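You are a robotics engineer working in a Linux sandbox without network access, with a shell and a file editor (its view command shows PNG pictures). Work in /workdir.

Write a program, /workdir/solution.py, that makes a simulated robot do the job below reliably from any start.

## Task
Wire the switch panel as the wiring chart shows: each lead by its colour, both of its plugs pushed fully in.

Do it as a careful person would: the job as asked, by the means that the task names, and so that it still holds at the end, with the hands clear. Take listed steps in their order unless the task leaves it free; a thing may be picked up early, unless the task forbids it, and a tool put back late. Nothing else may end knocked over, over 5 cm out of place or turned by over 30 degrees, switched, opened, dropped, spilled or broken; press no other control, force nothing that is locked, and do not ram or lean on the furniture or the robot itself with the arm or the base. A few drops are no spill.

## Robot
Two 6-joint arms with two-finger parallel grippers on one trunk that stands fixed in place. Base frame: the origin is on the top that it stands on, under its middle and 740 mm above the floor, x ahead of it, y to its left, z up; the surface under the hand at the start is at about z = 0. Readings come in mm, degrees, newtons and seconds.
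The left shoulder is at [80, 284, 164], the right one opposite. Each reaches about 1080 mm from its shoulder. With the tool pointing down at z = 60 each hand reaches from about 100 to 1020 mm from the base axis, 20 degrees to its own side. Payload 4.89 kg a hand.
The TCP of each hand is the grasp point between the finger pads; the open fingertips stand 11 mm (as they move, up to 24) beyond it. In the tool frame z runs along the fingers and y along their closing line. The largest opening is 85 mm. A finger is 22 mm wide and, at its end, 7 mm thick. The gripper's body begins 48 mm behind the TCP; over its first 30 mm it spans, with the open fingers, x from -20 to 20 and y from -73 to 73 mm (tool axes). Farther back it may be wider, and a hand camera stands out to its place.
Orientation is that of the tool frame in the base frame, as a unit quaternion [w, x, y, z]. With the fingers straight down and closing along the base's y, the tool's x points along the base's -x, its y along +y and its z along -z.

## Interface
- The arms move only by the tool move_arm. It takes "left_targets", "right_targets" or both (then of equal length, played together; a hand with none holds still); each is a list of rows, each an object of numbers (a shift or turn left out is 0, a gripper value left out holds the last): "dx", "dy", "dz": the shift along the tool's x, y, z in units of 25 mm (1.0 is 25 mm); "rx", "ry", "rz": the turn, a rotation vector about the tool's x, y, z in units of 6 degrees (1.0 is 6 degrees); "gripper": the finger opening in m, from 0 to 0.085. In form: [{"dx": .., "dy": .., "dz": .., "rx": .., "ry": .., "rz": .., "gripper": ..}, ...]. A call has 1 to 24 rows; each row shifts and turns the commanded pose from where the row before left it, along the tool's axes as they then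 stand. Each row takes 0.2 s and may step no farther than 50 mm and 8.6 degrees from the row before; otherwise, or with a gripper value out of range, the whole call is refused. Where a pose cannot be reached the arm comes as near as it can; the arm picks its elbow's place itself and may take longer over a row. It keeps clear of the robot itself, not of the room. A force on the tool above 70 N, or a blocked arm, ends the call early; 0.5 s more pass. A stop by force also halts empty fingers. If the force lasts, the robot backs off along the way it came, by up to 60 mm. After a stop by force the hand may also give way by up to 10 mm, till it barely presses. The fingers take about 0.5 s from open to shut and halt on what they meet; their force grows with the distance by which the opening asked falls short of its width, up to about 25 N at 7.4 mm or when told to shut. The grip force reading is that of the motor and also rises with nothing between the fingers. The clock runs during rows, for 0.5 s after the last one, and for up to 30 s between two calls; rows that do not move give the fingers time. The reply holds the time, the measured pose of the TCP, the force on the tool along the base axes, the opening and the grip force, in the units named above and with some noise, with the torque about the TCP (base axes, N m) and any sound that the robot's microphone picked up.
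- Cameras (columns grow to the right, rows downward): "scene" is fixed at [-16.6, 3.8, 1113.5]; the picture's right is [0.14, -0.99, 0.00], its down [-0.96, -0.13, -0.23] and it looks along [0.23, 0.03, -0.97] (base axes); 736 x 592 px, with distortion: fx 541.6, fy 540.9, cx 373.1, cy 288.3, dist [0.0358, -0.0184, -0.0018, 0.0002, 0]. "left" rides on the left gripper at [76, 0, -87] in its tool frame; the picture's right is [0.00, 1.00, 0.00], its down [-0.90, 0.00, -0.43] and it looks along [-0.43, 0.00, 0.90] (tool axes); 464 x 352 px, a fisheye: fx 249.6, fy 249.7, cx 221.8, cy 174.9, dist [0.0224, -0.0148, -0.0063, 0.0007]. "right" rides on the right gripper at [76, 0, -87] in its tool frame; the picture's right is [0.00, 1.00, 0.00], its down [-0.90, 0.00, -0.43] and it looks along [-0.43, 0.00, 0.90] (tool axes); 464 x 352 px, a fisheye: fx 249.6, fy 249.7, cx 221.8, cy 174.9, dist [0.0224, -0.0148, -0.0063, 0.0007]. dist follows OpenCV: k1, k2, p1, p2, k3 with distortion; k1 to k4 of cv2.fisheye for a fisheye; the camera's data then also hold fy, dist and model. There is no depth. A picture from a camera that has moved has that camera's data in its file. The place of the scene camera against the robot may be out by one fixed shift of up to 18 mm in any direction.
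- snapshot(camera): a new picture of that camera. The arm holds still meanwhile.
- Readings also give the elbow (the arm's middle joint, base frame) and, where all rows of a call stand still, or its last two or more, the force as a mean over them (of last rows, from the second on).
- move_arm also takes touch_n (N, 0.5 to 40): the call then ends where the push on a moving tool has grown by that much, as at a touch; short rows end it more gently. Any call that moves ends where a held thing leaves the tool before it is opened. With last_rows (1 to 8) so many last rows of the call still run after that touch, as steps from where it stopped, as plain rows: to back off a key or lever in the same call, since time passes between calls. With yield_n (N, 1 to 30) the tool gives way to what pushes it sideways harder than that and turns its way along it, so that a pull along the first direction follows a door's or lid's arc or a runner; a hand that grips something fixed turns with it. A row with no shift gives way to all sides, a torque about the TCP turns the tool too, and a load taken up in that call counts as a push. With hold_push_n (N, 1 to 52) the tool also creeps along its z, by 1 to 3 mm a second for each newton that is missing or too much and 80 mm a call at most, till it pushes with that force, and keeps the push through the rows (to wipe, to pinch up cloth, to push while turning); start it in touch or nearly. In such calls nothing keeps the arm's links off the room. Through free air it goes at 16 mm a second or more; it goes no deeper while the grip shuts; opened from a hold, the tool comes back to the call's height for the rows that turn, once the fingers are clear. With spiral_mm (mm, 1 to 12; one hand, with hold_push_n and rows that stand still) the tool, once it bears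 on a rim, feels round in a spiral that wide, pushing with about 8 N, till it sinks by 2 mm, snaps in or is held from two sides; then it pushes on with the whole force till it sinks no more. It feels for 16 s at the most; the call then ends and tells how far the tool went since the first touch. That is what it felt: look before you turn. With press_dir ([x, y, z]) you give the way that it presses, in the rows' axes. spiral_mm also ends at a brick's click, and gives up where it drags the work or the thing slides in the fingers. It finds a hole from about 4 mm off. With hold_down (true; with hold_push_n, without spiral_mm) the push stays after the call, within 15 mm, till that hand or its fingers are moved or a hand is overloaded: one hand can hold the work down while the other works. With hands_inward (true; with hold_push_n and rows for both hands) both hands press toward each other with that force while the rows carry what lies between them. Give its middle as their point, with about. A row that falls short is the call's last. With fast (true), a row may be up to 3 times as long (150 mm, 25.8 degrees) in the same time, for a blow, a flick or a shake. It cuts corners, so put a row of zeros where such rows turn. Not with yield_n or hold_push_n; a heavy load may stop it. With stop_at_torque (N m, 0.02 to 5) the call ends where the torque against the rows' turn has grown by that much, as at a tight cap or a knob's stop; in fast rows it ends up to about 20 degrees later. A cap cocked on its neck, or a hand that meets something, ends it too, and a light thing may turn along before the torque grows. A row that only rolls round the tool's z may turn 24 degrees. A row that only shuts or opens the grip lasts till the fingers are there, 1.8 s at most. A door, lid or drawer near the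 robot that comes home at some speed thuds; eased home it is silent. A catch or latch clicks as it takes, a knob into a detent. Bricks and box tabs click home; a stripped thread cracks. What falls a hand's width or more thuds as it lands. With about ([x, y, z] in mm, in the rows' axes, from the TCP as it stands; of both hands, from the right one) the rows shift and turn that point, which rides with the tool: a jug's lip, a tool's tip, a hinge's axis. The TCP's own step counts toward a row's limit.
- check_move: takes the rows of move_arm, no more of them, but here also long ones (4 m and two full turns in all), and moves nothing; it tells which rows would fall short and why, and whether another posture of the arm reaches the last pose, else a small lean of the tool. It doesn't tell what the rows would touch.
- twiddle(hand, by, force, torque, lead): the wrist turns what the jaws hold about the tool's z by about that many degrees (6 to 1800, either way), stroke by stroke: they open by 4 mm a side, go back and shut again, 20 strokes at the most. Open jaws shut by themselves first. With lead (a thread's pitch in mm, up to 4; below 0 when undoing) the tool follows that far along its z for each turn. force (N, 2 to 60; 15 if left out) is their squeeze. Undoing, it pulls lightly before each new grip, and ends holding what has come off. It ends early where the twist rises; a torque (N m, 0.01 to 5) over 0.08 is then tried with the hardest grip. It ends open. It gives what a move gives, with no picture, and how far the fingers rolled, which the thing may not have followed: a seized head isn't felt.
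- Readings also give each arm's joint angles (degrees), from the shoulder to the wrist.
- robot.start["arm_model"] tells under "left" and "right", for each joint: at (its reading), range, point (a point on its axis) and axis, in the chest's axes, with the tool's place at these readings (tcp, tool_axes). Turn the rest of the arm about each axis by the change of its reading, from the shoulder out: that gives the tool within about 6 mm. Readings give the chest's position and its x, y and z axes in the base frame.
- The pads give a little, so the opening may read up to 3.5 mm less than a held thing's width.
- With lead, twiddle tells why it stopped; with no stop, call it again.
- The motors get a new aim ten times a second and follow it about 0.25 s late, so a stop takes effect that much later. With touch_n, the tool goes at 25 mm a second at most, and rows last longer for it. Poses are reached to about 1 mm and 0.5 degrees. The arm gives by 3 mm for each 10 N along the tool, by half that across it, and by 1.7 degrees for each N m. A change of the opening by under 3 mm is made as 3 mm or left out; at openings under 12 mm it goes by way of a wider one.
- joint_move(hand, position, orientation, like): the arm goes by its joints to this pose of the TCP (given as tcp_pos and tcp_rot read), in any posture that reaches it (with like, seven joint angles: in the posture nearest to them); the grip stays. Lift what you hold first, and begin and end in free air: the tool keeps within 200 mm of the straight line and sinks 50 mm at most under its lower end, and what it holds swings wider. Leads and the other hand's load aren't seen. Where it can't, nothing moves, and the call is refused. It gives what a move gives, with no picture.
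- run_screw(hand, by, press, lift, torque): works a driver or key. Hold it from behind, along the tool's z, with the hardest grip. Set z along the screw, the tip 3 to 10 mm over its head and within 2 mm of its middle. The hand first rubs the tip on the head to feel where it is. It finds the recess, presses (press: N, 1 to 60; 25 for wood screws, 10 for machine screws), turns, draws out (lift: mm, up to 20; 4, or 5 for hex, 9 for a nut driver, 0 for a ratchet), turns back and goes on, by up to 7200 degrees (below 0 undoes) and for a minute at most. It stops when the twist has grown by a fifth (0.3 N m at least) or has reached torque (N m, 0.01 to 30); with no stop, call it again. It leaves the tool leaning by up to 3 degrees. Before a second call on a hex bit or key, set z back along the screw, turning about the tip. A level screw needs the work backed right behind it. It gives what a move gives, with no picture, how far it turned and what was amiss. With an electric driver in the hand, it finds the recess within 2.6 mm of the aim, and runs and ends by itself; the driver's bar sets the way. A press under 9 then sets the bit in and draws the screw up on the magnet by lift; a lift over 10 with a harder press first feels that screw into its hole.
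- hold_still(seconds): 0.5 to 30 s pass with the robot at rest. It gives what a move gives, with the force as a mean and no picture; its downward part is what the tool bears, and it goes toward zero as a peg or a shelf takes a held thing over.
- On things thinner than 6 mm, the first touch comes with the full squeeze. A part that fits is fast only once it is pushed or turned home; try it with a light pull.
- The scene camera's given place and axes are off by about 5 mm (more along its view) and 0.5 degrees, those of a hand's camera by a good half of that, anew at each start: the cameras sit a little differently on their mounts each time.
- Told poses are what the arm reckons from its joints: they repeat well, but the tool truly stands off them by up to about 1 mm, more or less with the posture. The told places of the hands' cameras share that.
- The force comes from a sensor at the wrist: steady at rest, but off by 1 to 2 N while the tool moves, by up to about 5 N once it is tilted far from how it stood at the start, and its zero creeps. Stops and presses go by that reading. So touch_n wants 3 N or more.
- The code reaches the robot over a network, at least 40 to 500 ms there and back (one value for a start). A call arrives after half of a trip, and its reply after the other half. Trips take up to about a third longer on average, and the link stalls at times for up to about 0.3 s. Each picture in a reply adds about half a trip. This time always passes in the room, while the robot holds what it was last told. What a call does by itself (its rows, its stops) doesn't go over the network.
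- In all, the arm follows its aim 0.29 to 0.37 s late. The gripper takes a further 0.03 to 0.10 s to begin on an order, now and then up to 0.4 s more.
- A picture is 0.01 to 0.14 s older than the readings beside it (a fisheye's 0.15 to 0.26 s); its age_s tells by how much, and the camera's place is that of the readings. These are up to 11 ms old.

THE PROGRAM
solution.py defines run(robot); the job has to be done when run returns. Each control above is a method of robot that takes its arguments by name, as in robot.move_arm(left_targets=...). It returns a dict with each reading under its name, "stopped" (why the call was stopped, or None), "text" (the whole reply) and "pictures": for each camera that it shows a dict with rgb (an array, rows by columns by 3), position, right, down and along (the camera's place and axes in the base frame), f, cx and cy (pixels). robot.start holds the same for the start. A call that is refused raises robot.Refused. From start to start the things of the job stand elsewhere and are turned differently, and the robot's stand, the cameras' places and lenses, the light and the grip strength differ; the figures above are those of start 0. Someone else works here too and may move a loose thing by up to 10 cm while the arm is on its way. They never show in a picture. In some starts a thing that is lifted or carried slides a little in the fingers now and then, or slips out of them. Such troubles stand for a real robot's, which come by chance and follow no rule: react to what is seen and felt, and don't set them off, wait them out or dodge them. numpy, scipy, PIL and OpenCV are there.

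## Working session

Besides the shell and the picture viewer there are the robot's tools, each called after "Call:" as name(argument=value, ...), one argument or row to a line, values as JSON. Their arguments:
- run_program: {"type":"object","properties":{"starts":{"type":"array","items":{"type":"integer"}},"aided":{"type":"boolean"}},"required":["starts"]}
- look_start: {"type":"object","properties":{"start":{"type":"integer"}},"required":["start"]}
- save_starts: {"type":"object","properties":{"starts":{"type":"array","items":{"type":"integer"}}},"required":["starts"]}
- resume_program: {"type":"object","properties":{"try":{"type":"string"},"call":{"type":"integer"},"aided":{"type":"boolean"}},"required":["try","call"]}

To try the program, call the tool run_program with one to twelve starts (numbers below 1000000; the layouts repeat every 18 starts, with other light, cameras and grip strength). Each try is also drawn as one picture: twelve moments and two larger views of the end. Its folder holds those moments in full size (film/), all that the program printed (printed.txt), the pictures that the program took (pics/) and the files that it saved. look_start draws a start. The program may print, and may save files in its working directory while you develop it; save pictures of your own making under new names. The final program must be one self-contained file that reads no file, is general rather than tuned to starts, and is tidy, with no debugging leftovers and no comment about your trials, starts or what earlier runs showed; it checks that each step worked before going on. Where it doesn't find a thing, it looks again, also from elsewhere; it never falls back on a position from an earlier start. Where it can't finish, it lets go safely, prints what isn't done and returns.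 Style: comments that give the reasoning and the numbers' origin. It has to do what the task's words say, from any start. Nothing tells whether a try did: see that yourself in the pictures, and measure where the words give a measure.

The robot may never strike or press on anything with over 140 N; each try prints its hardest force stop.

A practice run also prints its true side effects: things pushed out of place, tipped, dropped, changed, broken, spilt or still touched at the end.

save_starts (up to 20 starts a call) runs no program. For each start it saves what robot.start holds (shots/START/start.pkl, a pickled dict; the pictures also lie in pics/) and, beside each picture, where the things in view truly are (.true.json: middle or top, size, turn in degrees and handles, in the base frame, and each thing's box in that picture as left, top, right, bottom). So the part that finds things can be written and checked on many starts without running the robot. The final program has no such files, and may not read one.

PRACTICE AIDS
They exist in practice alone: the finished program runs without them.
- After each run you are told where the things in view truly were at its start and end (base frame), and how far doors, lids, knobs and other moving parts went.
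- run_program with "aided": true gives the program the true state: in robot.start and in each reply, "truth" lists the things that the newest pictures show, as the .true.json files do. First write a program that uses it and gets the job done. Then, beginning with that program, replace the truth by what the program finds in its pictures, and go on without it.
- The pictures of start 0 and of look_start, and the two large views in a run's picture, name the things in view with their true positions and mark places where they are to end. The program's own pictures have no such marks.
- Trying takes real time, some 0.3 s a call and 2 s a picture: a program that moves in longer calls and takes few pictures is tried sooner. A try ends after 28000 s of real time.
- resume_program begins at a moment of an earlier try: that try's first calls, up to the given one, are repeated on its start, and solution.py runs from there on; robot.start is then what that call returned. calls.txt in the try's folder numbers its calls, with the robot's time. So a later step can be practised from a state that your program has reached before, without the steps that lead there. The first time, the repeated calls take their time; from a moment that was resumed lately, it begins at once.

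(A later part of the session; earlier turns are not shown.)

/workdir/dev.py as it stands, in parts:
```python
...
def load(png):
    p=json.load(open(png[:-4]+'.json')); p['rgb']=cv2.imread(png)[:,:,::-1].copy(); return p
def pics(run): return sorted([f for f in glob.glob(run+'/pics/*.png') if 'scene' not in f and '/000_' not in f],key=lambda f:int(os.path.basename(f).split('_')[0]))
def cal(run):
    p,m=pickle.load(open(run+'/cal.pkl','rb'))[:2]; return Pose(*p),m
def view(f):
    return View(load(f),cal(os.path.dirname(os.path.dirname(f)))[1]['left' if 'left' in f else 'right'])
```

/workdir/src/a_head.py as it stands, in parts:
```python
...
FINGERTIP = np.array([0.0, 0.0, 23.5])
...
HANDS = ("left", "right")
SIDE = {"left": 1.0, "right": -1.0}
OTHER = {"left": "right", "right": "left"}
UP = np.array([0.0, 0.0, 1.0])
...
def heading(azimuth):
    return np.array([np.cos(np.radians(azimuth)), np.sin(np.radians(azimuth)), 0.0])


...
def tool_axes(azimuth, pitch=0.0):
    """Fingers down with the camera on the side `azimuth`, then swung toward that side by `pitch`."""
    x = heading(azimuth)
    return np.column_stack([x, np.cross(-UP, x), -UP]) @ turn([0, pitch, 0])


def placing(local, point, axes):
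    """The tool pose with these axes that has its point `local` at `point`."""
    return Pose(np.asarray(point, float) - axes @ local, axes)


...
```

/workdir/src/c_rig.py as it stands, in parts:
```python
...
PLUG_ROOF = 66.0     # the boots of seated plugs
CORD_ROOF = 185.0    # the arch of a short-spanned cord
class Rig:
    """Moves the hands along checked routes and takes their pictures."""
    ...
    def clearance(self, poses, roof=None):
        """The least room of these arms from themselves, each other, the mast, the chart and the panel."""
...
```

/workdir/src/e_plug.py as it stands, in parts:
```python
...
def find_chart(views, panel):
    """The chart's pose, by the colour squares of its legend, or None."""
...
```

```bash
cd /workdir; cat src/b_arm.py src/c_rig.py
```

```text
# ------------------------------------------------------ arms and obstacles

def balls(start, end, radius, count):
    return np.column_stack([np.linspace(start, end, count), np.full(count, float(radius))])


def gap(a, b):
    """The least distance between two sets of balls (rows of x, y, z, radius)."""
    return float((np.linalg.norm(a[:, None, :3] - b[None, :, :3], axis=-1) - a[:, None, 3] - b[None, :, 3]).min())


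# The hand as balls, fingers nearly shut. The robot's own guard leaves the cameras
# out and lets one hand meet the other, so these are checked here.
HAND_BALLS = np.vstack(
    [balls((0, s * 14, 12), (0, s * 18, -18), 13, 3) for s in (1, -1)]      # fingers
    + [balls((0, s * 26, -36), (0, s * 45, -66), 19, 3) for s in (1, -1)]   # their linkage
    + [balls((0, 0, -90), (0, 0, -265), 43, 6),                             # body and last wrist link
       balls((50, 0, -116), (65, 0, -113), 12, 2),                          # camera bracket
       balls((82, 0, -100), (82, 0, -100), 23, 1)])                         # camera
# The mast between the arms: foot, foot plate and the pole that leans back.
MAST_BALLS = np.vstack([balls((0, 0, 15), (0, 0, 15), 52, 1), balls((-90, 0, 95), (75, 0, 95), 33, 7),
                        balls((0, 0, 100), (-190, 0, 900), 22, 25)])


def hand_balls(pose, opening):
    local = HAND_BALLS[:, :3].copy()
    # The fingers move out by half the opening, the far end of their linkage by a third of that.
    local[:, 1] += np.sign(local[:, 1]) * (opening - PLUG_WIDTH) * np.interp(local[:, 2], (-66, -18), (0.17, 0.5))
    return np.column_stack([pose.out(local), HAND_BALLS[:, 3]])


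class Arm:
    """Closed-form kinematics of one arm, elbow up, with its sizes from robot.start["arm_model"]."""

    def __init__(self, model, chest):
        points, axes = np.array(model["point"], float), np.array(model["axis"], float)
        across = axes[1]

        def length(a, b):
            return float(np.linalg.norm(np.cross(a - b, across)))

        self.base = np.asarray(chest, float) + points[0]
        self.offset = float((points[5] - points[0]) @ across)
        self.upper = length(points[3], points[1])
        self.fore = length(points[4], points[3])
        self.link = abs(float((points[6] - points[5]) @ axes[5]))
        self.hand = abs(float((np.array(model["tcp"]) - points[5]) @ axes[6]))
        self.most_bend = model["range"][3][1] - 3.0
        self.most_roll = model["range"][6][1] - 2.0

    def wrist(self, pose):
        """Wrist centre, the azimuth of the arm's plane, the axis of the fifth joint and the tool's roll."""
        x, _, z = pose.R.T
        centre = pose.p - self.hand * z
        out = centre - self.base
        share = np.clip(self.offset / np.hypot(out[0], out[1]), -1, 1)
        swing = azimuth_of(out) - np.degrees(np.arcsin(share))
        fifth = unit(np.cross(heading(swing + 90), z))
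        roll = np.degrees(np.arctan2(np.cross(x, fifth) @ z, x @ fifth))
        return centre, swing, fifth, roll

    def shape(self, pose, opening):
        """The arm as balls (its root, the moving rest) and its clearance from itself; None out of reach."""
        centre, swing, fifth, roll = self.wrist(pose)
        ahead, side = heading(swing), heading(swing + 90) * self.offset
        fourth = centre + self.link * fifth - side
        r, h = (fourth - self.base) @ ahead, fourth[2] - self.base[2]
        span = np.hypot(r, h)
        bend = (span ** 2 - self.upper ** 2 - self.fore ** 2) / (2 * self.upper * self.fore)
        if abs(roll) > self.most_roll or r < 0 or not np.cos(np.radians(self.most_bend)) < bend < 0.97:
            return None
        rise = np.arctan2(h, r) + np.arccos((span ** 2 + self.upper ** 2 - self.fore ** 2) / (2 * span * self.upper))
        elbow = self.base + self.upper * (np.cos(rise) * ahead + np.sin(rise) * UP)
        root = np.vstack([balls(self.base * (1, 1, 0.2), self.base, 72, 4),
                          balls(self.base, self.base + 1.15 * side, 66, 4),
                          balls(self.base + side, elbow + side, 55, 10)])
        hand = hand_balls(pose, opening)
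        wrist = np.vstack([balls(fourth - 0.2 * side, fourth + side, 44, 5),
                           balls(fourth + side + 20 * fifth, centre, 44, 4)])
        fore = np.vstack([balls(elbow + 1.1 * side, elbow, 66, 4), balls(elbow, fourth, 45, 10)])
        own = min(gap(np.vstack([hand, wrist]), root), gap(hand, fore))
        return root, np.vstack([hand, wrist, fore]), own

    def line(self, start, end, step, step_turn):
        """Poses from start to end: straight, and turning the way that the wrist's stop allows."""
        spins, tilts = [], []
        for pose in (start, end):
            axis = np.cross(-UP, pose.R[:, 2])
            tilt = unit(axis) * np.degrees(np.arctan2(np.linalg.norm(axis), -pose.R[2, 2]))
            _, swing, _, roll = self.wrist(pose)
            near = 180 + swing + roll
            spins.append(near + wrap(azimuth_of(turn(-tilt) @ pose.R[:, 0]) - near))
            tilts.append(tilt)
        tips = start.out(FINGERTIP), end.out(FINGERTIP)
        angle = abs(spins[1] - spins[0]) + np.linalg.norm(tilts[1] - tilts[0])
        count = max(np.linalg.norm(tips[1] - tips[0]) / step, angle / step_turn)

        def at(t):
            axes = turn(tilts[0] + t * (tilts[1] - tilts[0])) @ tool_axes(spins[0] + t * (spins[1] - spins[0]))
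            return placing(FINGERTIP, tips[0] + t * (tips[1] - tips[0]), axes)

        return at, count


def box_distance(points, low, high):
    beyond = np.maximum(np.subtract(low, points), np.subtract(points, high))
    return np.linalg.norm(np.maximum(beyond, 0), axis=-1) + np.minimum(beyond.max(-1), 0)


# The chart is a board that leans back; its frame lies at the middle of its foot, z up its face.
CHART_LEAN = turn([0, 28, 0])
CHART_BOX = (0, -212, 0), (170, 212, 302)
PANEL_LOW, PANEL_HIGH = (-122, -158), (62, 158)
BARE_ROOF = 44.0     # the heat sink is the panel's highest part
PLUG_ROOF = 66.0     # the boots of seated plugs
CORD_ROOF = 185.0    # the arch of a short-spanned cord


class Rig:
    """Moves the hands along checked routes and takes their pictures."""

    def __init__(self, robot):
        self.robot, self.state = robot, robot.start
        self.arms = {h: Arm(self.state["arm_model"][h], self.state["chest position"]) for h in HANDS}
        self.mount = {h: np.zeros(6) for h in HANDS}
        self.panel = self.chart = None
        self.roof = BARE_ROOF

    def pose(self, hand):
        w, x, y, z = self.state[hand + "_tcp_rot"]
        return Pose(np.array(self.state[hand + "_tcp_pos"], float), Rotation.from_quat([x, y, z, w]).as_matrix())

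    def poses(self):
        return {hand: self.pose(hand) for hand in HANDS}

    def width(self, hand):
        return self.state[hand + "_gripper_width"]

    def force(self, hand):
        return np.array(self.state[hand + "_ft_force"], float)

    def look(self, hand):
        return View(self.robot.snapshot(camera=hand)["pictures"][hand], self.mount[hand])

    def wait(self, seconds):
        self.state = self.robot.hold_still(seconds=seconds)

    def send(self, rows, **options):
        self.state = self.robot.move_arm(**{hand + "_targets": r for hand, r in rows.items()}, **options)

    def grip(self, openings):
        self.send({hand: [{"gripper": opening / 1000}] for hand, opening in openings.items()})

    def clearance(self, poses, roof=None):
        """The least room of these arms from themselves, each other, the mast, the chart and the panel."""
        room, bodies = [], []
        for hand, pose in poses.items():
            shape = self.arms[hand].shape(pose, self.width(hand))
            if shape is None:
                return -1000.0
            root, limbs, own = shape
            bodies.append(np.vstack([root, limbs]))
            centres, radii = limbs[:, :3], limbs[:, 3]
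            room += [own, gap(bodies[-1], MAST_BALLS)]
            if self.chart is not None:
                room.append((box_distance(self.chart.into(centres), *CHART_BOX) - radii).min())
            if self.panel is not None:
                top = self.roof if roof is None else roof
                room.append((box_distance(self.panel.into(centres), (*PANEL_LOW, -999), (*PANEL_HIGH, top)) - radii).min())
        if len(bodies) == 2:
            room.append(gap(*bodies))
        return float(min(room))

    def path(self, start, goals, step, step_turn):
        lines = {h: self.arms[h].line(start[h], goal, step, step_turn) for h, goal in goals.items()}
        count = max(1, int(np.ceil(max(n for _, n in lines.values()))))
        return [{h: at(i / count) for h, (at, _) in lines.items()} for i in range(count + 1)]

    def route_clearance(self, route, roof=None):
        here, room = self.poses(), np.inf
        for goals in route:
            room = min([room] + [self.clearance({**here, **poses}, roof) for poses in self.path(here, goals, 25, 10)])
            here = {**here, **goals}
        return room

    def move(self, goals, step=40.0, step_turn=8.0, rest=0, **options):
        """Go straight to the goals; `rest` rows at the end let the arm settle for a picture."""
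        path = self.path(self.poses(), goals, step, step_turn)
        rows = {h: [row(b[h].seen_from(a[h])) for a, b in zip(path, path[1:])] + [{}] * rest for h in goals}
        for first in range(0, len(path) - 1 + rest, 24):
            self.send({h: r[first:first + 24] for h, r in rows.items()}, **options)
            if self.state["stopped"]:
                raise Trouble(self.state["stopped"])
            for hand, aim in path[min(first + 24, len(path) - 1)].items():
                miss = self.pose(hand).seen_from(aim)
                if np.linalg.norm(miss.p) > 8 or np.linalg.norm(turn_vector(miss.R)) > 4:
                    raise Trouble(f"the {hand} hand fell short")

    def travel(self, goals, roof=None, **options):
        """Go to the goals by the first clear one of a few routes: straight, raised, or round by the front."""
        here = self.poses()
        enough = min(12.0, self.clearance(here, roof) - 1, self.clearance({**here, **goals}, roof) - 1)

        def raised(poses, height):
            return {h: poses[h].shifted(UP * max(0.0, height - poses[h].p[2])) for h in goals}

        hubs = {h: Pose(self.arms[h].base + (330, -SIDE[h] * 120, 180), tool_axes(180)) for h in goals}
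        routes = [[goals]] + [[raised(here, z), raised(goals, z), goals] for z in (150, 260, 340)]
        routes += [[raised(here, 260), hubs, raised(goals, 260), goals], [hubs, goals]]
        best, most = None, -np.inf
        for route in routes:
            room = self.route_clearance(route, roof)
            if room > most:
                best, most = route, room
            if room >= enough:
                break
        if most < min(0.0, self.clearance(here, roof) - 1):
            raise Trouble("no clear way for the arm")
        for leg in best[:-1]:
            if any(np.linalg.norm(leg[h].p - self.pose(h).p) > 3 for h in leg):
                self.move(leg, **{**options, "rest": 0})
        self.move(goals, **options)

    def parking(self, hand):
        return Pose(self.arms[hand].base + (340, 0, 190), tool_axes(180))


def row(step):
    return {key: float(value) for key, value in
            zip(("dx", "dy", "dz", "rx", "ry", "rz"), np.r_[step.p / 25, turn_vector(step.R) / 6])}
```

```bash
cd /workdir; cat src/d_panel.py src/e_plug.py src/x_survey.py; cat dev.py mont.py
```

```text
# ------------------------------------------------------- finding the panel

def ring_match(view, points, pitch):
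    """How much each place of a level grid looks like a socket: a brass ring of 11 mm round a dark hole."""
    patch = view.sample(points)
    brass = np.ascontiguousarray(patch[..., 0] - 0.8 * patch[..., 2])
    half = int(round(6.5 / pitch))
    offsets = np.arange(-half, half + 1) * pitch
    radius = np.hypot(offsets[:, None], offsets[None, :])
    ring = (np.tanh((radius - 2.7) / 0.9) - np.tanh((radius - 5.3) / 0.9)).astype(np.float32)
    return np.pad(cv2.matchTemplate(brass, ring, cv2.TM_CCOEFF_NORMED), half)


def find_panel(view):
    """The panel's pose by the pattern of its twelve sockets, or None."""
    xs, ys = np.arange(0.0, 620), np.arange(-400.0, 400)
    match = ring_match(view, grid(xs, ys, SOCKET_TOP), 1.0)
    match = cv2.GaussianBlur(cv2.dilate(np.maximum(match, 0), np.ones((3, 3))), (0, 0), 0.7)
    padded = np.pad(match, 130)
    best, panel = 0.45, None    # the true pattern scores 0.6 or more on average, chance about 0.35
    for yaw in np.arange(-40.0, 41):
        axes = turn([0, 0, yaw])
        shifts = np.rint(SOCKET_POINTS @ axes.T).astype(int) + 130
        score = sum(padded[i:i + len(xs), j:j + len(ys)] for i, j, _ in shifts) / len(shifts)
        i, j = np.unravel_index(score.argmax(), score.shape)
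        if score[i, j] > best:
            best, panel = score[i, j], Pose(np.array([xs[i], ys[j], 0.0]), axes)
    return panel


def sight_sockets(view, panel, reach):
    """The sockets seen within `reach` of where they should be: their numbers and pixels."""
    numbers, pixels = [], []
    pitch = 0.25
    offsets = np.arange(-reach - 6.5, reach + 6.6, pitch)
    for number, point in enumerate(panel.out(SOCKET_POINTS)):
        if not view.shows(point, 12):
            continue
        match = ring_match(view, point + grid(offsets, offsets, 0), pitch)
        i, j = np.unravel_index(match.argmax(), match.shape)
        if match[i, j] > 0.62 and max(abs(offsets[i]), abs(offsets[j])) < reach - pitch:
            place = offsets[[i, j]] + pitch * np.array([vertex(*match[i - 1:i + 2, j]), vertex(*match[i, j - 1:j + 2])])
            numbers.append(number)
            pixels.append(view.project(point + np.r_[place, 0]))
    return np.array(numbers, int), np.array(pixels).reshape(-1, 2)


def vertex(before, peak, after):
    return 0.5 * (before - after) / (before - 2 * peak + after - 1e-9)


def calibrate(views, panel):
    """Fit the panel's pose and both cameras' mount errors to the sockets in (hand, view) pairs."""
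    def unpack(x):
        mounts = {"left": x[4:10], "right": x[10:16]}
        for hand, view in views:
            view.remount(mounts[hand])
        return Pose(x[:3], turn([0, 0, x[3]])), mounts

    def misfit(x, sights):
        sockets = unpack(x)[0].out(SOCKET_POINTS)
        errors = [(view.project(sockets[n]) - pixels).ravel() / 0.3 for (_, view), (n, pixels) in zip(views, sights)]
        # The panel lies on the bench at z = 0; the mounts are off by some 2 mm and 0.3 degrees.
        return np.concatenate(errors + [x[2:3] / 0.3, x[4:] / np.tile(np.repeat([2.0, 0.3], 3), 2)])

    x = np.r_[panel.p, azimuth_of(panel.R[:, 0]), np.zeros(12)]
    for reach in (10, 3):
        panel = unpack(x)[0]
        sights = [sight_sockets(view, panel, reach) for _, view in views]
        if any(sum(len(n) for (h, _), (n, _) in zip(views, sights) if h == hand) < 12 for hand in HANDS):
            raise Trouble("too few sockets seen")
        x = least_squares(misfit, x, args=(sights,), loss="soft_l1").x
    return unpack(x)


# ----------------------------------------- finding the chart and the plugs

def tint(rgb):
    """A colour without its brightness: red less green, and green less blue."""
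    rgb = np.asarray(rgb, np.float32)
    return (rgb[..., :2] - rgb[..., 1:]) / (rgb.max(-1, keepdims=True) + 15)


# Tints sampled from hand-camera pictures, from shade to overexposure.
TINTS = {
    "brown": [(0.31, 0.15), (0.38, 0.18), (0.45, 0.21)],
    "red": [(0.50, 0.05), (0.62, 0.04), (0.75, 0.04)],
    "orange": [(0.53, 0.29), (0.43, 0.27), (0.36, 0.35), (0.24, 0.33), (0.12, 0.43)],
    "yellow": [(0.20, 0.62), (0.12, 0.50), (0.02, 0.66), (0.00, 0.47)],
    "blue": [(-0.17, -0.33), (-0.20, -0.45), (-0.28, -0.36), (-0.26, -0.52)],
    "purple": [(0.22, -0.33), (0.36, -0.42), (0.34, -0.55)],
}
BENCH_TINT = (0.11, 0.14)
# Grey parts, the bench, the cream block, the arms' caps and the circuit board.
DULL_TINTS = [(0, 0), BENCH_TINT, (0.05, 0.25), (-0.2, -0.12), (-0.5, 0.3)]
# Brown has the hue of orange, and orange burns out to yellow. What tells them apart
# is a lying plug's red, green and blue as shares of those of the bench beside it.
SHARES = {
    "brown": (0.89, 0.55, 0.41), "red": (1.35, 0.44, 0.46), "orange": (1.55, 1.0, 0.55),
    "yellow": (1.5, 1.45, 0.52), "blue": (0.35, 0.78, 1.72), "purple": (0.94, 0.55, 1.47),
}


def nearest(tints, samples):
    return np.linalg.norm(tints[..., None, :] - np.asarray(samples, np.float32), axis=-1).min(-1)


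def likeness(rgb, colour):
    """From 0 to 1: how much each pixel has this lead's colour."""
    tints = tint(rgb)
    own, dull = nearest(tints, TINTS[colour]), nearest(tints, DULL_TINTS)
    return np.clip(2 * dull / (dull + own) - 0.5, 0, 1) * np.clip(2 - own / 0.12, 0, 1)


# The colour squares of the chart's legend, in the chart's frame.
LEGEND = {"brown": (0, 191, 71), "red": (0, 191, 47), "blue": (0, 191, 23),
          "orange": (0, -13, 71), "yellow": (0, -13, 47), "purple": (0, -13, 23)}


def find_chart(views, panel):
    """The chart's pose, by the colour squares of its legend, or None."""
    feet = panel.out(grid(np.arange(60.0, 320, 4), np.arange(-240.0, 240, 4), 0))
    maps = [{c: cv2.GaussianBlur(likeness(view.rgb, c), (0, 0), 2) for c in LEGEND} for view in views]
    best, chart = 3.0, None     # more than one column of three has to fit
    for yaw in np.arange(-30.0, 31, 1.5):
        axes = panel.R @ turn([0, 0, yaw]) @ CHART_LEAN
        score = sum(np.max([view.sample(feet + axes @ square, m[c]) for view, m in zip(views, maps)], 0)
                    for c, square in LEGEND.items())
        if score.max() > best:
            best, chart = score.max(), Pose(feet.reshape(-1, 3)[score.argmax()], axes)
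    return chart


Sighting = namedtuple("Sighting", "pose score misfits")


def plug_axes(axis):
    """A plug's frame: z toward the pin, y level."""
    side = unit(np.cross(UP, axis) + (0, 1e-6, 0))
    return np.column_stack([np.cross(side, axis), side, axis])


def colour_misfits(plug, bench):
    """How badly each lead's colour explains a plug's, allowing for gloss, shade and burnt-out channels."""
    gains = np.exp(np.linspace(-0.4, 0.4, 17))[:, None]
    misfits = {}
    for colour, share in SHARES.items():
        errors = np.log(np.minimum(gains * share * bench, 254) / (plug + 1)) * (1, 1, 0.5)
        misfits[colour] = float(np.sqrt(((errors ** 2).sum(1) + 0.5 * np.log(gains[:, 0]) ** 2).min()))
    return misfits


def lying_plugs(view, panel, chart):
    """All plugs that one picture shows lying on the bench."""
    pitch, level = 1.5, PLUG_WIDTH / 2
    places = grid(np.arange(-60, 700, pitch), np.arange(-650, 650, pitch), level)
    top = view.sample(places)
    sight = places - view.pose.p
    eye, ends = chart.into(view.pose.p), chart.into(places)
    crossing = eye + (ends - eye) * (eye[0] / (eye[0] - ends[..., :1] + 1e-9))
    on_chart = (ends[..., 0] > 0) & (abs(crossing[..., 1]) < CHART_BOX[1][1])
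    on_panel = box_distance(panel.into(places)[..., :2], PANEL_LOW, PANEL_HIGH) < 0
    usable = view.shows(places) & (unit(sight)[..., 2] < -0.6) & ~on_chart & ~on_panel
    if usable.sum() < 500:
        return []
    tints = tint(top)
    bench = np.median(tints[usable & (top[..., 1] >= np.median(top[usable][:, 1]))], 0)
    vivid = cv2.GaussianBlur(nearest(tints, [bench, bench / 2, (0, 0)]), (0, 0), 1.0)
    # A body stays vivid over 7 mm across; a cord does not.
    thick = cv2.GaussianBlur(cv2.erode(vivid, cv2.getStructuringElement(cv2.MORPH_ELLIPSE, (5, 5))), (0, 0), 2.0)
    peaks = usable & (thick > 0.07) & (thick == cv2.dilate(thick, np.ones((9, 9))))

    along, across = np.arange(-44.0, 31), np.arange(-16.0, 17)
    a, c = along[8:-8, None], abs(across[None, 4:-4])
    half_width = np.interp(a, (-23, -13, -12, 12, 13), (2, 3.8, 6.8, 6.8, -1))
    outline = cv2.GaussianBlur(np.clip(half_width - c + 0.5, 0, 1).astype(np.float32), (0, 0), 1.0)
    frames = [plug_axes(heading(yaw)) for yaw in range(0, 360, 6)]
    patches = np.array([along[:, None, None] * f[:, 2] + across[None, :, None] * f[:, 1] for f in frames])
    found = []
    for place in places[peaks][np.argsort(-thick[peaks])[:30]]:
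        colours = view.sample(place + patches)
        own = np.median(tint(colours[0, 41:48, 13:20]).reshape(-1, 2), 0) - bench
        offsets = tint(colours) - bench
        share = offsets @ own / (own @ own)
        aside = np.linalg.norm(offsets - share[..., None] * own, axis=-1)
        member = (np.clip(share, 0, 1) * np.clip(2 - aside / 0.15, 0, 1)).astype(np.float32)
        scores = np.array([cv2.matchTemplate(m, outline, cv2.TM_CCOEFF_NORMED) for m in member])
        k, i, j = np.unravel_index(scores.argmax(), scores.shape)
        pose = Pose(place + frames[k] @ (0, j - 4, i - 8), frames[k])
        body = np.median(colours[k, i + 28:i + 45, j + 9:j + 16].reshape(-1, 3), 0)
        around = colours.reshape(-1, 3)[::7]
        beside = np.median(around[np.argsort(nearest(tint(around), [bench]))[:len(around) // 2]], 0)
        found.append(Sighting(pose, float(scores.max()), colour_misfits(body, beside + 1)))
    return distinct([s for s in found if s.score > 0.72 and min(s.misfits.values()) < 0.45])


def distinct(sightings):
    """Of sightings of the same plug, the best."""
    kept = []
    for sighting in sorted(sightings, key=lambda s: 0.3 * min(s.misfits.values()) - s.score):
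        if all(np.linalg.norm(sighting.pose.p - other.pose.p) > 11 for other in kept):
            kept.append(sighting)
    return kept


# The body with its rounded edges, and the boot with the start of the cord, as corners of convex shapes.
BODY_CORNERS = np.array([np.multiply(signs, size) for signs in itertools.product((1, -1), repeat=3)
                         for size in ((6, 4.9, 10.9), (4.9, 6, 10.9), (4.9, 4.9, 12))])
BOOT_CORNERS = np.array([radius * heading(a) + z * UP for a in range(0, 360, 45)
                         for radius, z in ((3.9, -PLUG_FACE), (2.0, PLUG_BOOT - 3))])


def outline_distance(view, plug, pixels, shapes=(BODY_CORNERS, BOOT_CORNERS)):
    """How many pixels each pixel lies outside the plug's outline."""
    distances = []
    for corners in shapes:
        points = view.project(plug.out(corners))
        hull = points[cv2.convexHull(points.astype(np.float32), returnPoints=False)[:, 0]]
        normals = unit(np.roll(hull, -1, 0) - hull)[:, ::-1] * (1, -1)
        distances.append((pixels @ normals.T - (hull * normals).sum(1)).max(1))
    return np.min(distances, 0)


def rough_plug(colour, views, low, high):
    """The likeliest place and axis of a plug inside a box, from pictures taken at different places."""
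    places = np.stack(np.meshgrid(*[np.arange(a, b + 1, 2.5) for a, b in zip(low, high)], indexing="ij"), -1)
    maps = [likeness(view.rgb, colour) for view in views]
    scores = []
    for view, image in zip(views, maps):
        scale = view.focal[0] / np.linalg.norm(np.add(low, high) / 2 - view.pose.p)
        blob = cv2.GaussianBlur(image, (0, 0), 4.5 * scale) - cv2.GaussianBlur(image, (0, 0), 18 * scale)
        scores.append(view.sample(places, blob))
    score = np.min(scores, 0) + 0.5 * np.mean(scores, 0)
    if np.min(scores, 0).flat[score.argmax()] < 0.25:    # a plug gives about 0.6, a cord 0.2
        return None
    centre = places.reshape(-1, 3)[score.argmax()]
    # Along the true axis the body, boot and cord are coloured and the pin is not.
    stations = np.array([-30, -25, -20, -15, -10, -5, 5, 10, 17, 21])
    weights = np.array([0.5, 1, 1, 1, 1, 1, 1, 1, -1.5, -1.5])
    axes = np.array([np.cos(dip) * heading(a) - np.sin(dip) * UP for dip in np.radians(np.arange(-24, 90, 6))
                     for a in np.arange(0, 360, 6 / np.cos(dip))])
    points = centre + axes[:, None] * stations[:, None]
    fit = sum(view.sample(points, cv2.GaussianBlur(image, (0, 0), 1.5)) @ weights for view, image in zip(views, maps))
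    return Pose(centre, plug_axes(axes[fit.argmax()]))


def typical(tints, count):
    """A few tints that stand for all of these."""
    centres = [np.median(tints, 0)]
    for _ in range(count - 1):
        centres.append(tints[np.argsort(nearest(tints, centres))[int(0.93 * len(tints))]])
    return centres


def plug_pixels(view, plug, colour, learn):
    """The pixels round a plug and how much each is part of it; `learn` takes the tints from the picture."""
    ends = view.project(plug.out(np.vstack([BODY_CORNERS, BOOT_CORNERS])))
    low = np.maximum(ends.min(0) - 9, 0).astype(int)
    high = np.minimum(ends.max(0) + 9, view.rgb.shape[1::-1]).astype(int)
    if (high - low < 12).any():
        raise Trouble("the plug is out of the picture")
    pixels = np.stack(np.meshgrid(np.arange(low[0], high[0]), np.arange(low[1], high[1])), -1).reshape(-1, 2)
    outside = outline_distance(view, plug, pixels)
    from_body = outline_distance(view, plug, pixels, (BODY_CORNERS,))
    near, far = (np.linalg.norm(pixels - view.project(plug.out(UP * z)), axis=1) for z in (PLUG_BOOT + 2, PLUG_BOOT))
    keep = (outside < 7) & ((near < far) | (from_body < 1))
    pixels, outside = pixels[keep], outside[keep]
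    rgb = view.rgb[pixels[:, 1], pixels[:, 0]]
    member = likeness(rgb, colour)
    tints = tint(rgb)
    inner, outer = tints[(outside < -1.5) & (member > 0.3)], tints[(outside > 2.5)]
    if learn and min(len(inner), len(outer)) > 20:
        own, rest = nearest(tints, typical(inner, 3)), nearest(tints, typical(outer, 4))
        member = np.clip(1.4 * rest / (rest + own + 1e-6) - 0.2, 0, 1)
    return pixels.astype(float), member


def fit_plug(colour, views, plug, rolls=(0,)):
    """Fit a plug's pose to its outlines. Also gives the share of the outline's area that does not fit."""
    def moved(x, start):
        return start.then(Pose(x[:3], turn(x[3:6])))

    def misfit(x, start, data):
        pose = moved(x, start)
        # x[6] swells the outline: colour bleeds a little across an edge.
        return np.concatenate([0.5 - 0.5 * np.tanh((outline_distance(view, pose, pixels) - x[6]) / 1.3) - member
                               for view, (pixels, member) in zip(views, data)] + [x[:6] * 0.01, x[6:] * 2])

    for learn in (False, True):
        data = [plug_pixels(view, plug, colour, learn) for view in views]
        starts = [plug.then(Pose(np.zeros(3), turn([0, 0, roll]))) for roll in (rolls if learn else (0,))]
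        fits = [least_squares(misfit, np.zeros(7), args=(start, data), loss="soft_l1", f_scale=0.3, max_nfev=25,
                              x_scale=(1, 1, 1, 4, 4, 8, 0.5), ftol=1e-4) for start in starts]
        fit, start = min(zip(fits, starts), key=lambda pair: pair[0].cost)
        plug = moved(fit.x, start)
    parts = np.split(fit.fun, np.cumsum([len(member) for _, member in data]))
    return plug, max(float((abs(part) > 0.5).sum() / ((part + member).sum() + 1)) for part, (_, member) in zip(parts, data))


def run(robot):
    np.set_printoptions(precision=2,suppress=True,linewidth=170)
    rig=Rig(robot)
    rig.move({h:rig.pose(h).shifted(UP*max(0,340-rig.pose(h).p[2])) for h in HANDS})
    rig.travel({'left':rig.parking('left'),'right':aiming((330,0,0),400,tool_axes(180,0))},rest=1)
    v=rig.look('right'); rig.panel=P=find_panel(v); print(P.p)
    rig.chart=P.then(Pose(np.array([110.,-30,0]),CHART_LEAN))
    views=[('right',v)]
    c=P.out([-35,0,30])
    for h in ('right','left'):
        s=SIDE[h]
        for az,pitch,d in ((180+s*60,10,230),(180,-15,210),(180-s*90,-15,260)):
            rig.travel({h:aiming(c,d,tool_axes(az,pitch)),OTHER[h]:rig.parking(OTHER[h])},rest=1); views.append((h,rig.look(h)))
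        for x in (40,-140):
          for pitch in (10,20,30,40):
            g=aiming(P.out([x,s*260,0]),330,tool_axes(180,pitch))
            if rig.clearance({h:g})>10: break
          print(x,pitch)
          try: rig.travel({h:g},rest=1)
          except Trouble as e: print(e)
          rig.look(h)
    rig.panel,rig.mount=calibrate(views,P); print(rig.panel.p,azimuth_of(rig.panel.R[:,0]),rig.mount)
    for h,v in views:
        n,px=sight_sockets(v,rig.panel,3); e=v.project(rig.panel.out(SOCKET_POINTS[n]))-px; print(h,len(n),e.mean(0),e.std(0))
    import pickle; pickle.dump((tuple(rig.panel),rig.mount),open('cal.pkl','wb'))
import glob,json,pickle,os,sys,time
exec(''.join(open(f).read() for f in sorted(glob.glob('/workdir/src/[a-w]_*.py'))))
from mont import montage
np.set_printoptions(precision=2,suppress=True,linewidth=170)
def load(png):
    p=json.load(open(png[:-4]+'.json')); p['rgb']=cv2.imread(png)[:,:,::-1].copy(); return p
def pics(run): return sorted([f for f in glob.glob(run+'/pics/*.png') if 'scene' not in f and '/000_' not in f],key=lambda f:int(os.path.basename(f).split('_')[0]))
def cal(run):
    p,m=pickle.load(open(run+'/cal.pkl','rb'))[:2]; return Pose(*p),m
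def view(f):
    return View(load(f),cal(os.path.dirname(os.path.dirname(f)))[1]['left' if 'left' in f else 'right'])
import sys,cv2,numpy as np,glob,os
def montage(files,out,cols=3,s=1.0,crop=None):
    ims=[]
    for f in files:
        im=cv2.imread(f) if isinstance(f,str) else f
        if crop and im.shape[0]==352: im=im[crop[1]:crop[3],crop[0]:crop[2]]
        if ims: im=cv2.resize(im,ims[0].shape[1::-1],interpolation=cv2.INTER_CUBIC)
        else:
            k=s*(352/592 if im.shape[0]==592 else 1); im=cv2.resize(im,None,fx=k,fy=k,interpolation=cv2.INTER_CUBIC if k>=1 else cv2.INTER_AREA)
        if isinstance(f,str): cv2.putText(im,os.path.basename(f)[:-4],(3,14),0,0.5,(0,255,0),1)
        ims.append(im)
    while len(ims)%cols: ims.append(np.zeros_like(ims[0]))
    cv2.imwrite(out,np.vstack([np.hstack(ims[i:i+cols]) for i in range(0,len(ims),cols)]))
if __name__=='__main__':
    run=glob.glob(f'runs/{sys.argv[1]}*')[0]; cols=int(sys.argv[2]); s=float(sys.argv[3])
    allf=sorted(glob.glob(run+'/pics/*.png'),key=lambda f:int(os.path.basename(f).split('_')[0]))
    fs=[];crop=None
    for a in sys.argv[4:]:
        if a.startswith('c='): crop=[int(v) for v in a[2:].split(',')]; continue
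        lo,hi=(a.split('-')+[a])[:2]
        fs+=[f for f in allf if int(lo)<=int(os.path.basename(f).split('_')[0])<=int(hi)]
    montage(fs,'v/a.png',cols,s,crop)
```

View /workdir/start0/pics/000_scene.png

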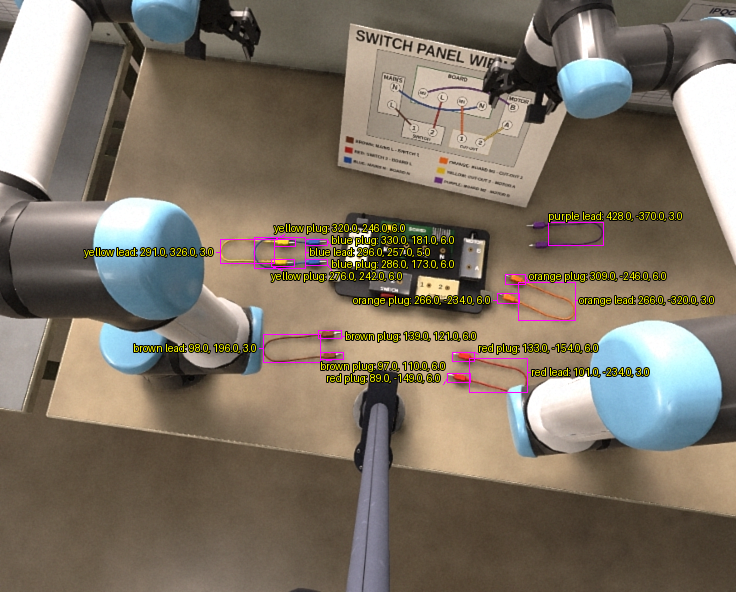

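```bash
cd /workdir; ls runs; ls runs/005_start0 runs/005_start0/pics; cat runs/005_start0/printed.txt | head -60; cat runs/005_start0/calls.txt | head -80; cat t7.py
```

```text
002_start0
003_start0
004_start0
005_start0
006_start0
007_start11
007_start14
007_start15
007_start3
007_start5
007_start8
runs/005_start0:
calls.txt
film
film.png
pics
printed.txt
solution.py

runs/005_start0/pics:
000_left.json
000_left.png
000_right.json
000_right.png
000_scene.json
000_scene.png
011_left.json
011_left.png
013_left.json
013_left.png
015_left.json
015_left.png
017_left.json
017_left.png
020_left.json
020_left.png
022_left.json
022_left.png
024_left.json
024_left.png
026_left.json
026_left.png
029_right.json
029_right.png
030_scene.json
030_scene.png
045_right.json
045_right.png
046_left.json
046_left.png
056_right.json
056_right.png
057_left.json
057_left.png
067_right.json
067_right.png
068_left.json
068_left.png
072_right.json
072_right.png
073_left.json
073_left.png
go [380. 250. 300.] 2.0 None [379.5, 250.1, 299.6] [0.001, 0.0, 1.0, 0.001] F [-0.1, 0.5, 0.3] T [-0.08, 0.02, 0.02] w 85.2 0.1 []
go [330.  20. 230.] 5.3 None [330.1, 19.2, 230.3] [0.154, 0.69, 0.691, -0.155] F [-0.5, 1.0, 0.8] T [-0.08, -0.04, 0.03] w 30.1 0.0 []
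go [ 390. -250.  270.] 7.3 None [390.1, -249.7, 269.9] [0.001, 0.0, 1.0, 0.0] F [-0.7, -0.2, -0.7] T [0.03, -0.09, -0.01] w 85.2 0.0 []
go [ 308.7 -247.    85. ] 10.3 None [308.4, -247.6, 85.0] [-0.003, -0.597, 0.802, -0.001] F [-0.1, -0.2, 0.5] T [0.02, 0.0, 0.01] w 30.4 0.0 []
go [ 308.7 -247.    25. ] 12.6 None [308.2, -246.5, 25.4] [0.002, -0.598, 0.802, 0.002] F [-0.4, -0.1, -0.4] T [0.0, -0.05, 0.01] w 30.4 0.1 []
grip 13.8 None [308.2, -246.5, 25.4] [0.002, -0.598, 0.802, 0.002] F [-0.5, 0.1, -0.1] T [-0.01, -0.05, 0.0] w 12.1 24.8 []
go [ 308.7 -247.   355. ] 18.1 None [307.7, -246.5, 354.3] [0.002, -0.598, 0.802, 0.002] F [0.1, -0.6, -0.3] T [0.08, 0.03, -0.01] w 12.1 24.7 []
    18.1 [([274.0, -251.0, 84.0], 17), ([308.0, -246.0, 335.0], 90)]
    19.6 [([282.0, -284.0, 79.0], 7), ([308.0, -246.0, 336.0], 90)]
    19.6 [([283.0, -286.0, 79.0], 7), ([308.0, -246.0, 336.0], 90)]
    21.0 [([285.0, -294.0, 79.0], 5), ([308.0, -246.0, 336.0], 90)]
    21.0 [([285.0, -295.0, 79.0], 4), ([308.0, -246.0, 336.0], 90)]
    22.5 [([285.0, -295.0, 79.0], 4), ([308.0, -246.0, 336.0], 90)]
    22.5 [([285.0, -295.0, 79.0], 4), ([308.0, -246.0, 336.0], 90)]
    23.9 [([285.0, -295.0, 79.0], 4), ([308.0, -246.0, 336.0], 90)]
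    23.9 [([285.0, -295.0, 79.0], 4), ([308.0, -246.0, 336.0], 90)]
    25.4 [([285.0, -295.0, 79.0], 4), ([308.0, -246.0, 336.0], 90)]
    25.4 [([285.0, -295.0, 79.0], 4), ([308.0, -246.0, 336.0], 90)]
    26.8 [([285.0, -295.0, 79.0], 4), ([308.0, -246.0, 336.0], 90)]
    26.8 [([285.0, -295.0, 79.0], 4), ([308.0, -246.0, 336.0], 90)]
    28.3 [([285.0, -295.0, 79.0], 4), ([308.0, -246.0, 336.0], 90)]
    28.3 [([285.0, -295.0, 79.0], 4), ([308.0, -246.0, 336.0], 90)]
    29.7 [([285.0, -295.0, 79.0], 4), ([308.0, -246.0, 336.0], 90)]
go [ 330. -200.  350.] 33.3 None [330.5, -200.3, 349.6] [-0.001, 0.002, 1.0, -0.003] F [-0.7, -0.1, 0.1] T [0.0, -0.11, 0.0] w 12.1 25.0 []
    34.6 [([275.0, -206.0, 73.0], 3), ([331.0, -201.0, 330.0], 89)]
    35.9 [([276.0, -199.0, 73.0], 3), ([331.0, -201.0, 330.0], 89)]
    37.2 [([276.0, -199.0, 73.0], 3), ([331.0, -201.0, 330.0], 89)]
    38.5 [([276.0, -199.0, 73.0], 3), ([331.0, -201.0, 330.0], 89)]
    39.7 [([276.0, -199.0, 73.0], 3), ([331.0, -201.0, 330.0], 89)]
    41.0 [([276.0, -199.0, 73.0], 3), ([331.0, -201.0, 330.0], 89)]
    42.3 [([276.0, -199.0, 73.0], 3), ([331.0, -201.0, 330.0], 89)]
    43.5 [([276.0, -199.0, 73.0], 3), ([331.0, -201.0, 330.0], 89)]
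    44.8 [([276.0, -199.0, 73.0], 3), ([331.0, -201.0, 330.0], 89)]
    46.1 [([276.0, -199.0, 73.0], 3), ([331.0, -201.0, 330.0], 89)]
    46.1 [([276.0, -199.0, 73.0], 3), ([331.0, -201.0, 330.0], 89)]
go [ 330. -200.  350.] 48.9 None [329.9, -199.6, 350.6] [-0.42, 0.001, 0.907, 0.0] F [0.7, 3.8, -0.3] T [-0.39, 0.12, 0.43] w 12.1 24.7 []
    50.2 [([265.0, -196.0, 113.0], 4), ([316.0, -200.0, 337.0], 40)]
    51.5 [([265.0, -196.0, 113.0], 4), ([316.0, -200.0, 337.0], 40)]
    52.8 [([265.0, -196.0, 113.0], 4), ([316.0, -200.0, 337.0], 40)]
    54.0 [([265.0, -196.0, 113.0], 4), ([316.0, -200.0, 337.0], 40)]
    55.3 [([265.0, -196.0, 113.0], 4), ([316.0, -200.0, 337.0], 40)]
    56.6 [([265.0, -196.0, 113.0], 4), ([316.0, -200.0, 337.0], 40)]
    56.6 [([265.0, -196.0, 113.0], 4), ([316.0, -200.0, 337.0], 40)]
go [ 330. -200.  350.] 60.0 None [330.0, -199.2, 349.9] [0.257, -0.001, 0.966, 0.001] F [0.6, -1.9, 0.9] T [0.21, 0.17, 0.15] w 12.1 25.2 []
    61.3 [([306.0, -195.0, 56.0], 2), ([340.0, -199.0, 333.0], 119)]
    62.6 [([309.0, -195.0, 56.0], 3), ([340.0, -199.0, 333.0], 119)]
    63.9 [([309.0, -195.0, 56.0], 3), ([340.0, -199.0, 333.0], 119)]
    65.1 [([309.0, -195.0, 56.0], 3), ([340.0, -199.0, 333.0], 119)]
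    66.4 [([309.0, -195.0, 56.0], 3), ([340.0, -199.0, 333.0], 119)]
    67.7 [([309.0, -195.0, 56.0], 3), ([340.0, -199.0, 333.0], 119)]
    67.7 [([309.0, -195.0, 56.0], 3), ([340.0, -199.0, 333.0], 119)]
go [ 330. -200.  350.] 71.1 None [330.2, -200.7, 349.7] [-0.001, 0.0, 0.866, 0.501] F [0.0, 0.4, 1.0] T [-0.24, 0.04, -0.03] w 12.1 24.9 []
    74.7 [([285.0, -164.0, 81.0], 3), ([331.0, -184.0, 340.0], 90)]
1 2.0 s move_arm
2 5.3 s move_arm
3 7.3 s move_arm
4 10.3 s move_arm
5 12.6 s move_arm
6 13.8 s move_arm
7 18.1 s move_arm
8 18.3 s snapshot
9 19.6 s hold_still
10 19.8 s snapshot
11 21.0 s hold_still
12 21.2 s snapshot
13 22.5 s hold_still
14 22.6 s snapshot
15 23.9 s hold_still
16 24.1 s snapshot
17 25.4 s hold_still
18 25.5 s snapshot
19 26.8 s hold_still
20 27.0 s snapshot
21 28.3 s hold_still
22 28.4 s snapshot
23 29.7 s hold_still
24 29.9 s snapshot
25 30.1 s snapshot
26 33.3 s move_arm
27 34.6 s hold_still
28 35.9 s hold_still
29 37.2 s hold_still
30 38.5 s hold_still
31 39.7 s hold_still
32 41.0 s hold_still
33 42.3 s hold_still
34 43.5 s hold_still
35 44.8 s hold_still
36 46.1 s hold_still
37 46.3 s snapshot
38 46.6 s snapshot
39 48.9 s move_arm
40 50.2 s hold_still
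41 51.5 s hold_still
42 52.8 s hold_still
43 54.0 s hold_still
44 55.3 s hold_still
45 56.6 s hold_still
46 56.8 s snapshot
47 57.0 s snapshot
48 60.0 s move_arm
49 61.3 s hold_still
50 62.6 s hold_still
51 63.9 s hold_still
52 65.1 s hold_still
53 66.4 s hold_still
54 67.7 s hold_still
55 67.9 s snapshot
56 68.1 s snapshot
57 71.1 s move_arm
58 74.7 s hold_still
59 74.9 s snapshot
60 75.2 s snapshot
from dev import *
ims=[]
for run in sorted(glob.glob('runs/00[67]*')):
    P,m=cal(run); fs=pics(run); t0=time.time()
    C=find_chart([view(fs[k]) for k in (0,4,9)],P); print(run,P.into(C.p),azimuth_of(C.R[:,0]),round(time.time()-t0,1))
    zs=np.arange(100,-10,-1.); ys=np.arange(230,-230,-1.)
    for k in (0,3,8):
        im=view(fs[k]).sample(C.out(np.stack(np.broadcast_arrays(0.,ys[None],zs[:,None]),-1))).astype(np.uint8)[:,:,::-1].copy()
        for q in list(LEGEND.values())+[(0,210,0),(0,-210,0)]: cv2.circle(im,(230-q[1],100-q[2]),2,(0,255,0))
        ims.append(im)
    t=json.load(open(f"shots/{run.split('start')[1]}/pics/000_scene.true.json"))['things']
    T=[(x['name'][:3],np.array(x['centre'])) for x in t if 'plug' in x['name']]
    t0=time.time(); S=distinct(sum([lying_plugs(view(fs[k]),P,C) for k in (4,5,9,10)],[])); o=[]
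    for s in S:
        n,c=min(T,key=lambda a:np.linalg.norm(a[1]-s.pose.p)); m=sorted(s.misfits.items(),key=lambda a:a[1])
        o.append(f"{m[0][0][:3]} {m[0][1]:.2f}/{m[1][1]:.2f} s{s.score:.2f} a{azimuth_of(s.pose.R[:,2]):.0f} e{np.linalg.norm(c-s.pose.p):.0f}")
    print(round(time.time()-t0,1),len(S),'; '.join(sorted(o)))
montage(ims,'v/a.png',3)
```

```bash
cd /workdir; python3 -c "
import json
t=json.load(open('shots/0/pics/000_scene.true.json'))
print(t.keys())
for x in t['things'][:4]: print(x)
"; cat > t8.py <<'E'
from dev import *
class Fake: pass
def rig_for(run):
    n=run.split('start')[1]; r=Fake(); r.start=pickle.load(open(f'shots/{int(n)%18}/start.pkl','rb')); rig=Rig(r)
    rig.panel,rig.mount=cal(run); fs=pics(run); rig.chart=find_chart([view(fs[k]) for k in (0,4,9)],rig.panel); rig.roof=CORD_ROOF
    return rig
if __name__=='__main__':
  for run in sorted(glob.glob('runs/00[67]*')):
    rig=rig_for(run); P=rig.panel; print(run,P.p)
    for s in (1,-1):
      for x in (330,400):
        H=np.array([x,P.p[1]+s*275,215])
        o=[]
        for holder in HANDS:
            c=OTHER[holder]; az=180-SIDE[holder]*90
            for kind,(tip,pitch) in dict(first=(H+55*heading(az)+257*UP,-15),second=(H+50*heading(az)+222*UP,5)).items():
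                hp=placing(FINGERTIP,tip,tool_axes(az,pitch))
                o.append(holder[0]+kind[0]+' '+' '.join('%d'%rig.clearance({holder:hp,c:placing(FINGERTIP,H,tool_axes(360-az+d,-30))},PLUG_ROOF) for d in (-50,-25,0,25,50)))
        print('  ',H.round(),' | '.join(o))
E
python3 t8.py
```

```text
dict_keys(['time_s', 'things'])
{'name': 'brown lead', 'centre': [98.0, 196.0, 3.0], 'corners': [[92.0, 130.0, 6.0], [134.0, 141.0, 6.0], [102.0, 246.0, 2.0], [75.0, 239.0, 2.0]], 'top_z': 6.0, 'box': [263, 334, 320, 362]}
{'name': 'brown plug', 'centre': [97.0, 110.0, 6.0], 'size': [12.0, 12.0, 46.0], 'yaw': -73.0, 'tilt': 90, 'foot_top_z': [0.0, 12.0], 'box': [320, 352, 343, 359]}
{'name': 'brown plug', 'centre': [139.0, 121.0, 6.0], 'size': [12.0, 12.0, 46.0], 'yaw': -81.0, 'tilt': 90, 'foot_top_z': [0.0, 12.0], 'box': [318, 330, 341, 338]}
{'name': 'red lead', 'centre': [101.0, -234.0, 3.0], 'corners': [[111.0, -283.0, 2.0], [130.0, -175.0, 6.0], [87.0, -170.0, 6.0], [80.0, -278.0, 2.0]], 'top_z': 6.0, 'box': [469, 358, 527, 392]}
runs/006_start0 [341.01 -29.82   0.98]
   [330. 245. 215.] lf 76 76 74 72 71 | ls 75 78 74 72 71 | rf 75 73 72 71 73 | rs 37 69 72 71 73
   [400. 245. 215.] lf 76 76 74 71 71 | ls 75 78 74 71 71 | rf 75 73 71 71 73 | rs -1000 -1000 -1000 -1000 -1000
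   [ 330. -305.  215.] lf -2 11 70 74 66 | ls -1000 -1000 -1000 -1000 -1000 | rf 71 72 73 76 72 | rs 71 72 75 78 75
   [ 400. -305.  215.] lf 72 71 72 74 70 | ls -1000 -1000 -1000 -1000 -1000 | rf 71 72 74 76 76 | rs 71 72 74 78 75
runs/007_start11 [340.7   69.62   3.33]
   [330. 345. 215.] lf 46 70 62 64 71 | ls 75 78 75 72 71 | rf 56 65 61 9 -45 | rs -1000 -1000 -1000 -1000 -1000
   [400. 345. 215.] lf 76 76 74 72 71 | ls 75 78 74 72 71 | rf -1000 -1000 -1000 -1000 -1000 | rs -1000 -1000 -1000 -1000 -1000
   [ 330. -205.  215.] lf 74 71 71 72 74 | ls 74 71 71 72 49 | rf 71 71 74 76 76 | rs 71 71 74 78 75
   [ 400. -205.  215.] lf 74 71 71 72 74 | ls 74 71 71 72 49 | rf 71 71 73 76 76 | rs 71 71 73 77 75
runs/007_start14 [340.65 -30.71   2.05]
   [330. 244. 215.] lf 76 76 74 72 71 | ls 75 78 74 72 71 | rf 75 73 71 71 72 | rs 37 69 71 71 72
   [400. 244. 215.] lf 76 76 74 71 71 | ls 75 78 74 71 71 | rf 75 73 71 71 73 | rs -1000 -1000 -1000 -1000 -1000
   [ 330. -306.  215.] lf -4 10 69 74 66 | ls -1000 -1000 -1000 -1000 -1000 | rf 71 72 72 76 72 | rs 71 72 75 78 75
   [ 400. -306.  215.] lf 72 71 72 74 70 | ls -1000 -1000 -1000 -1000 -1000 | rf 71 72 74 76 76 | rs 71 72 74 78 75
runs/007_start15 [240.98 -29.79   1.28]
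   [330. 245. 215.] lf 76 76 74 72 71 | ls 75 78 74 72 71 | rf 75 73 72 71 72 | rs 37 69 72 71 72
   [400. 245. 215.] lf 76 76 74 71 44 | ls 75 78 74 71 44 | rf 75 73 71 71 73 | rs -1000 -1000 -1000 -1000 -1000
   [ 330. -305.  215.] lf -2 11 69 74 66 | ls -1000 -1000 -1000 -1000 -1000 | rf 71 72 72 76 72 | rs 71 72 75 78 75
   [ 400. -305.  215.] lf 72 71 60 59 65 | ls -1000 -1000 -1000 -1000 -1000 | rf 30 62 58 64 76 | rs 30 62 58 64 75
runs/007_start3 [340.73  19.62   1.39]
   [330. 295. 215.] lf 76 76 75 72 71 | ls 75 78 75 72 71 | rf 68 74 72 22 26 | rs -1000 -1000 -1000 -1000 -1000
   [400. 295. 215.] lf 76 76 74 72 71 | ls 75 78 74 72 71 | rf 72 74 72 71 72 | rs -1000 -1000 -1000 -1000 -1000
   [ 330. -255.  215.] lf 72 71 72 73 76 | ls 72 71 72 65 34 | rf 71 72 74 76 76 | rs 71 72 74 78 75
   [ 400. -255.  215.] lf 73 71 71 73 75 | ls -1000 -1000 -1000 -1000 -1000 | rf 71 71 74 76 76 | rs 71 71 74 78 75
runs/007_start5 [340.44 -80.24   2.69]
   [330. 195. 215.] lf 76 76 74 71 71 | ls 75 78 74 71 71 | rf 74 72 71 71 75 | rs 52 72 71 71 75
   [400. 195. 215.] lf 76 76 73 71 71 | ls 75 77 73 71 71 | rf 74 72 71 71 75 | rs 52 72 71 71 75
   [ 330. -355.  215.] lf -39 17 61 63 54 | ls -1000 -1000 -1000 -1000 -1000 | rf 71 62 61 70 39 | rs 71 72 75 78 73
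   [ 400. -355.  215.] lf -1000 -1000 -1000 -1000 -1000 | ls -1000 -1000 -1000 -1000 -1000 | rf 71 72 75 76 76 | rs 71 72 75 78 75
runs/007_start8 [341.03 -29.5    2.72]
   [330. 246. 215.] lf 76 76 74 72 71 | ls 75 78 74 72 71 | rf 75 73 72 71 72 | rs 37 69 72 71 72
   [400. 246. 215.] lf 76 76 74 71 71 | ls 75 78 74 71 71 | rf 75 73 71 71 73 | rs -1000 -1000 -1000 -1000 -1000
   [ 330. -304.  215.] lf -1 12 70 74 66 | ls -1000 -1000 -1000 -1000 -1000 | rf 71 72 73 76 72 | rs 71 72 75 78 75
   [ 400. -304.  215.] lf 72 71 72 74 70 | ls -1000 -1000 -1000 -1000 -1000 | rf 71 72 74 76 76 | rs 71 72 74 78 75
```

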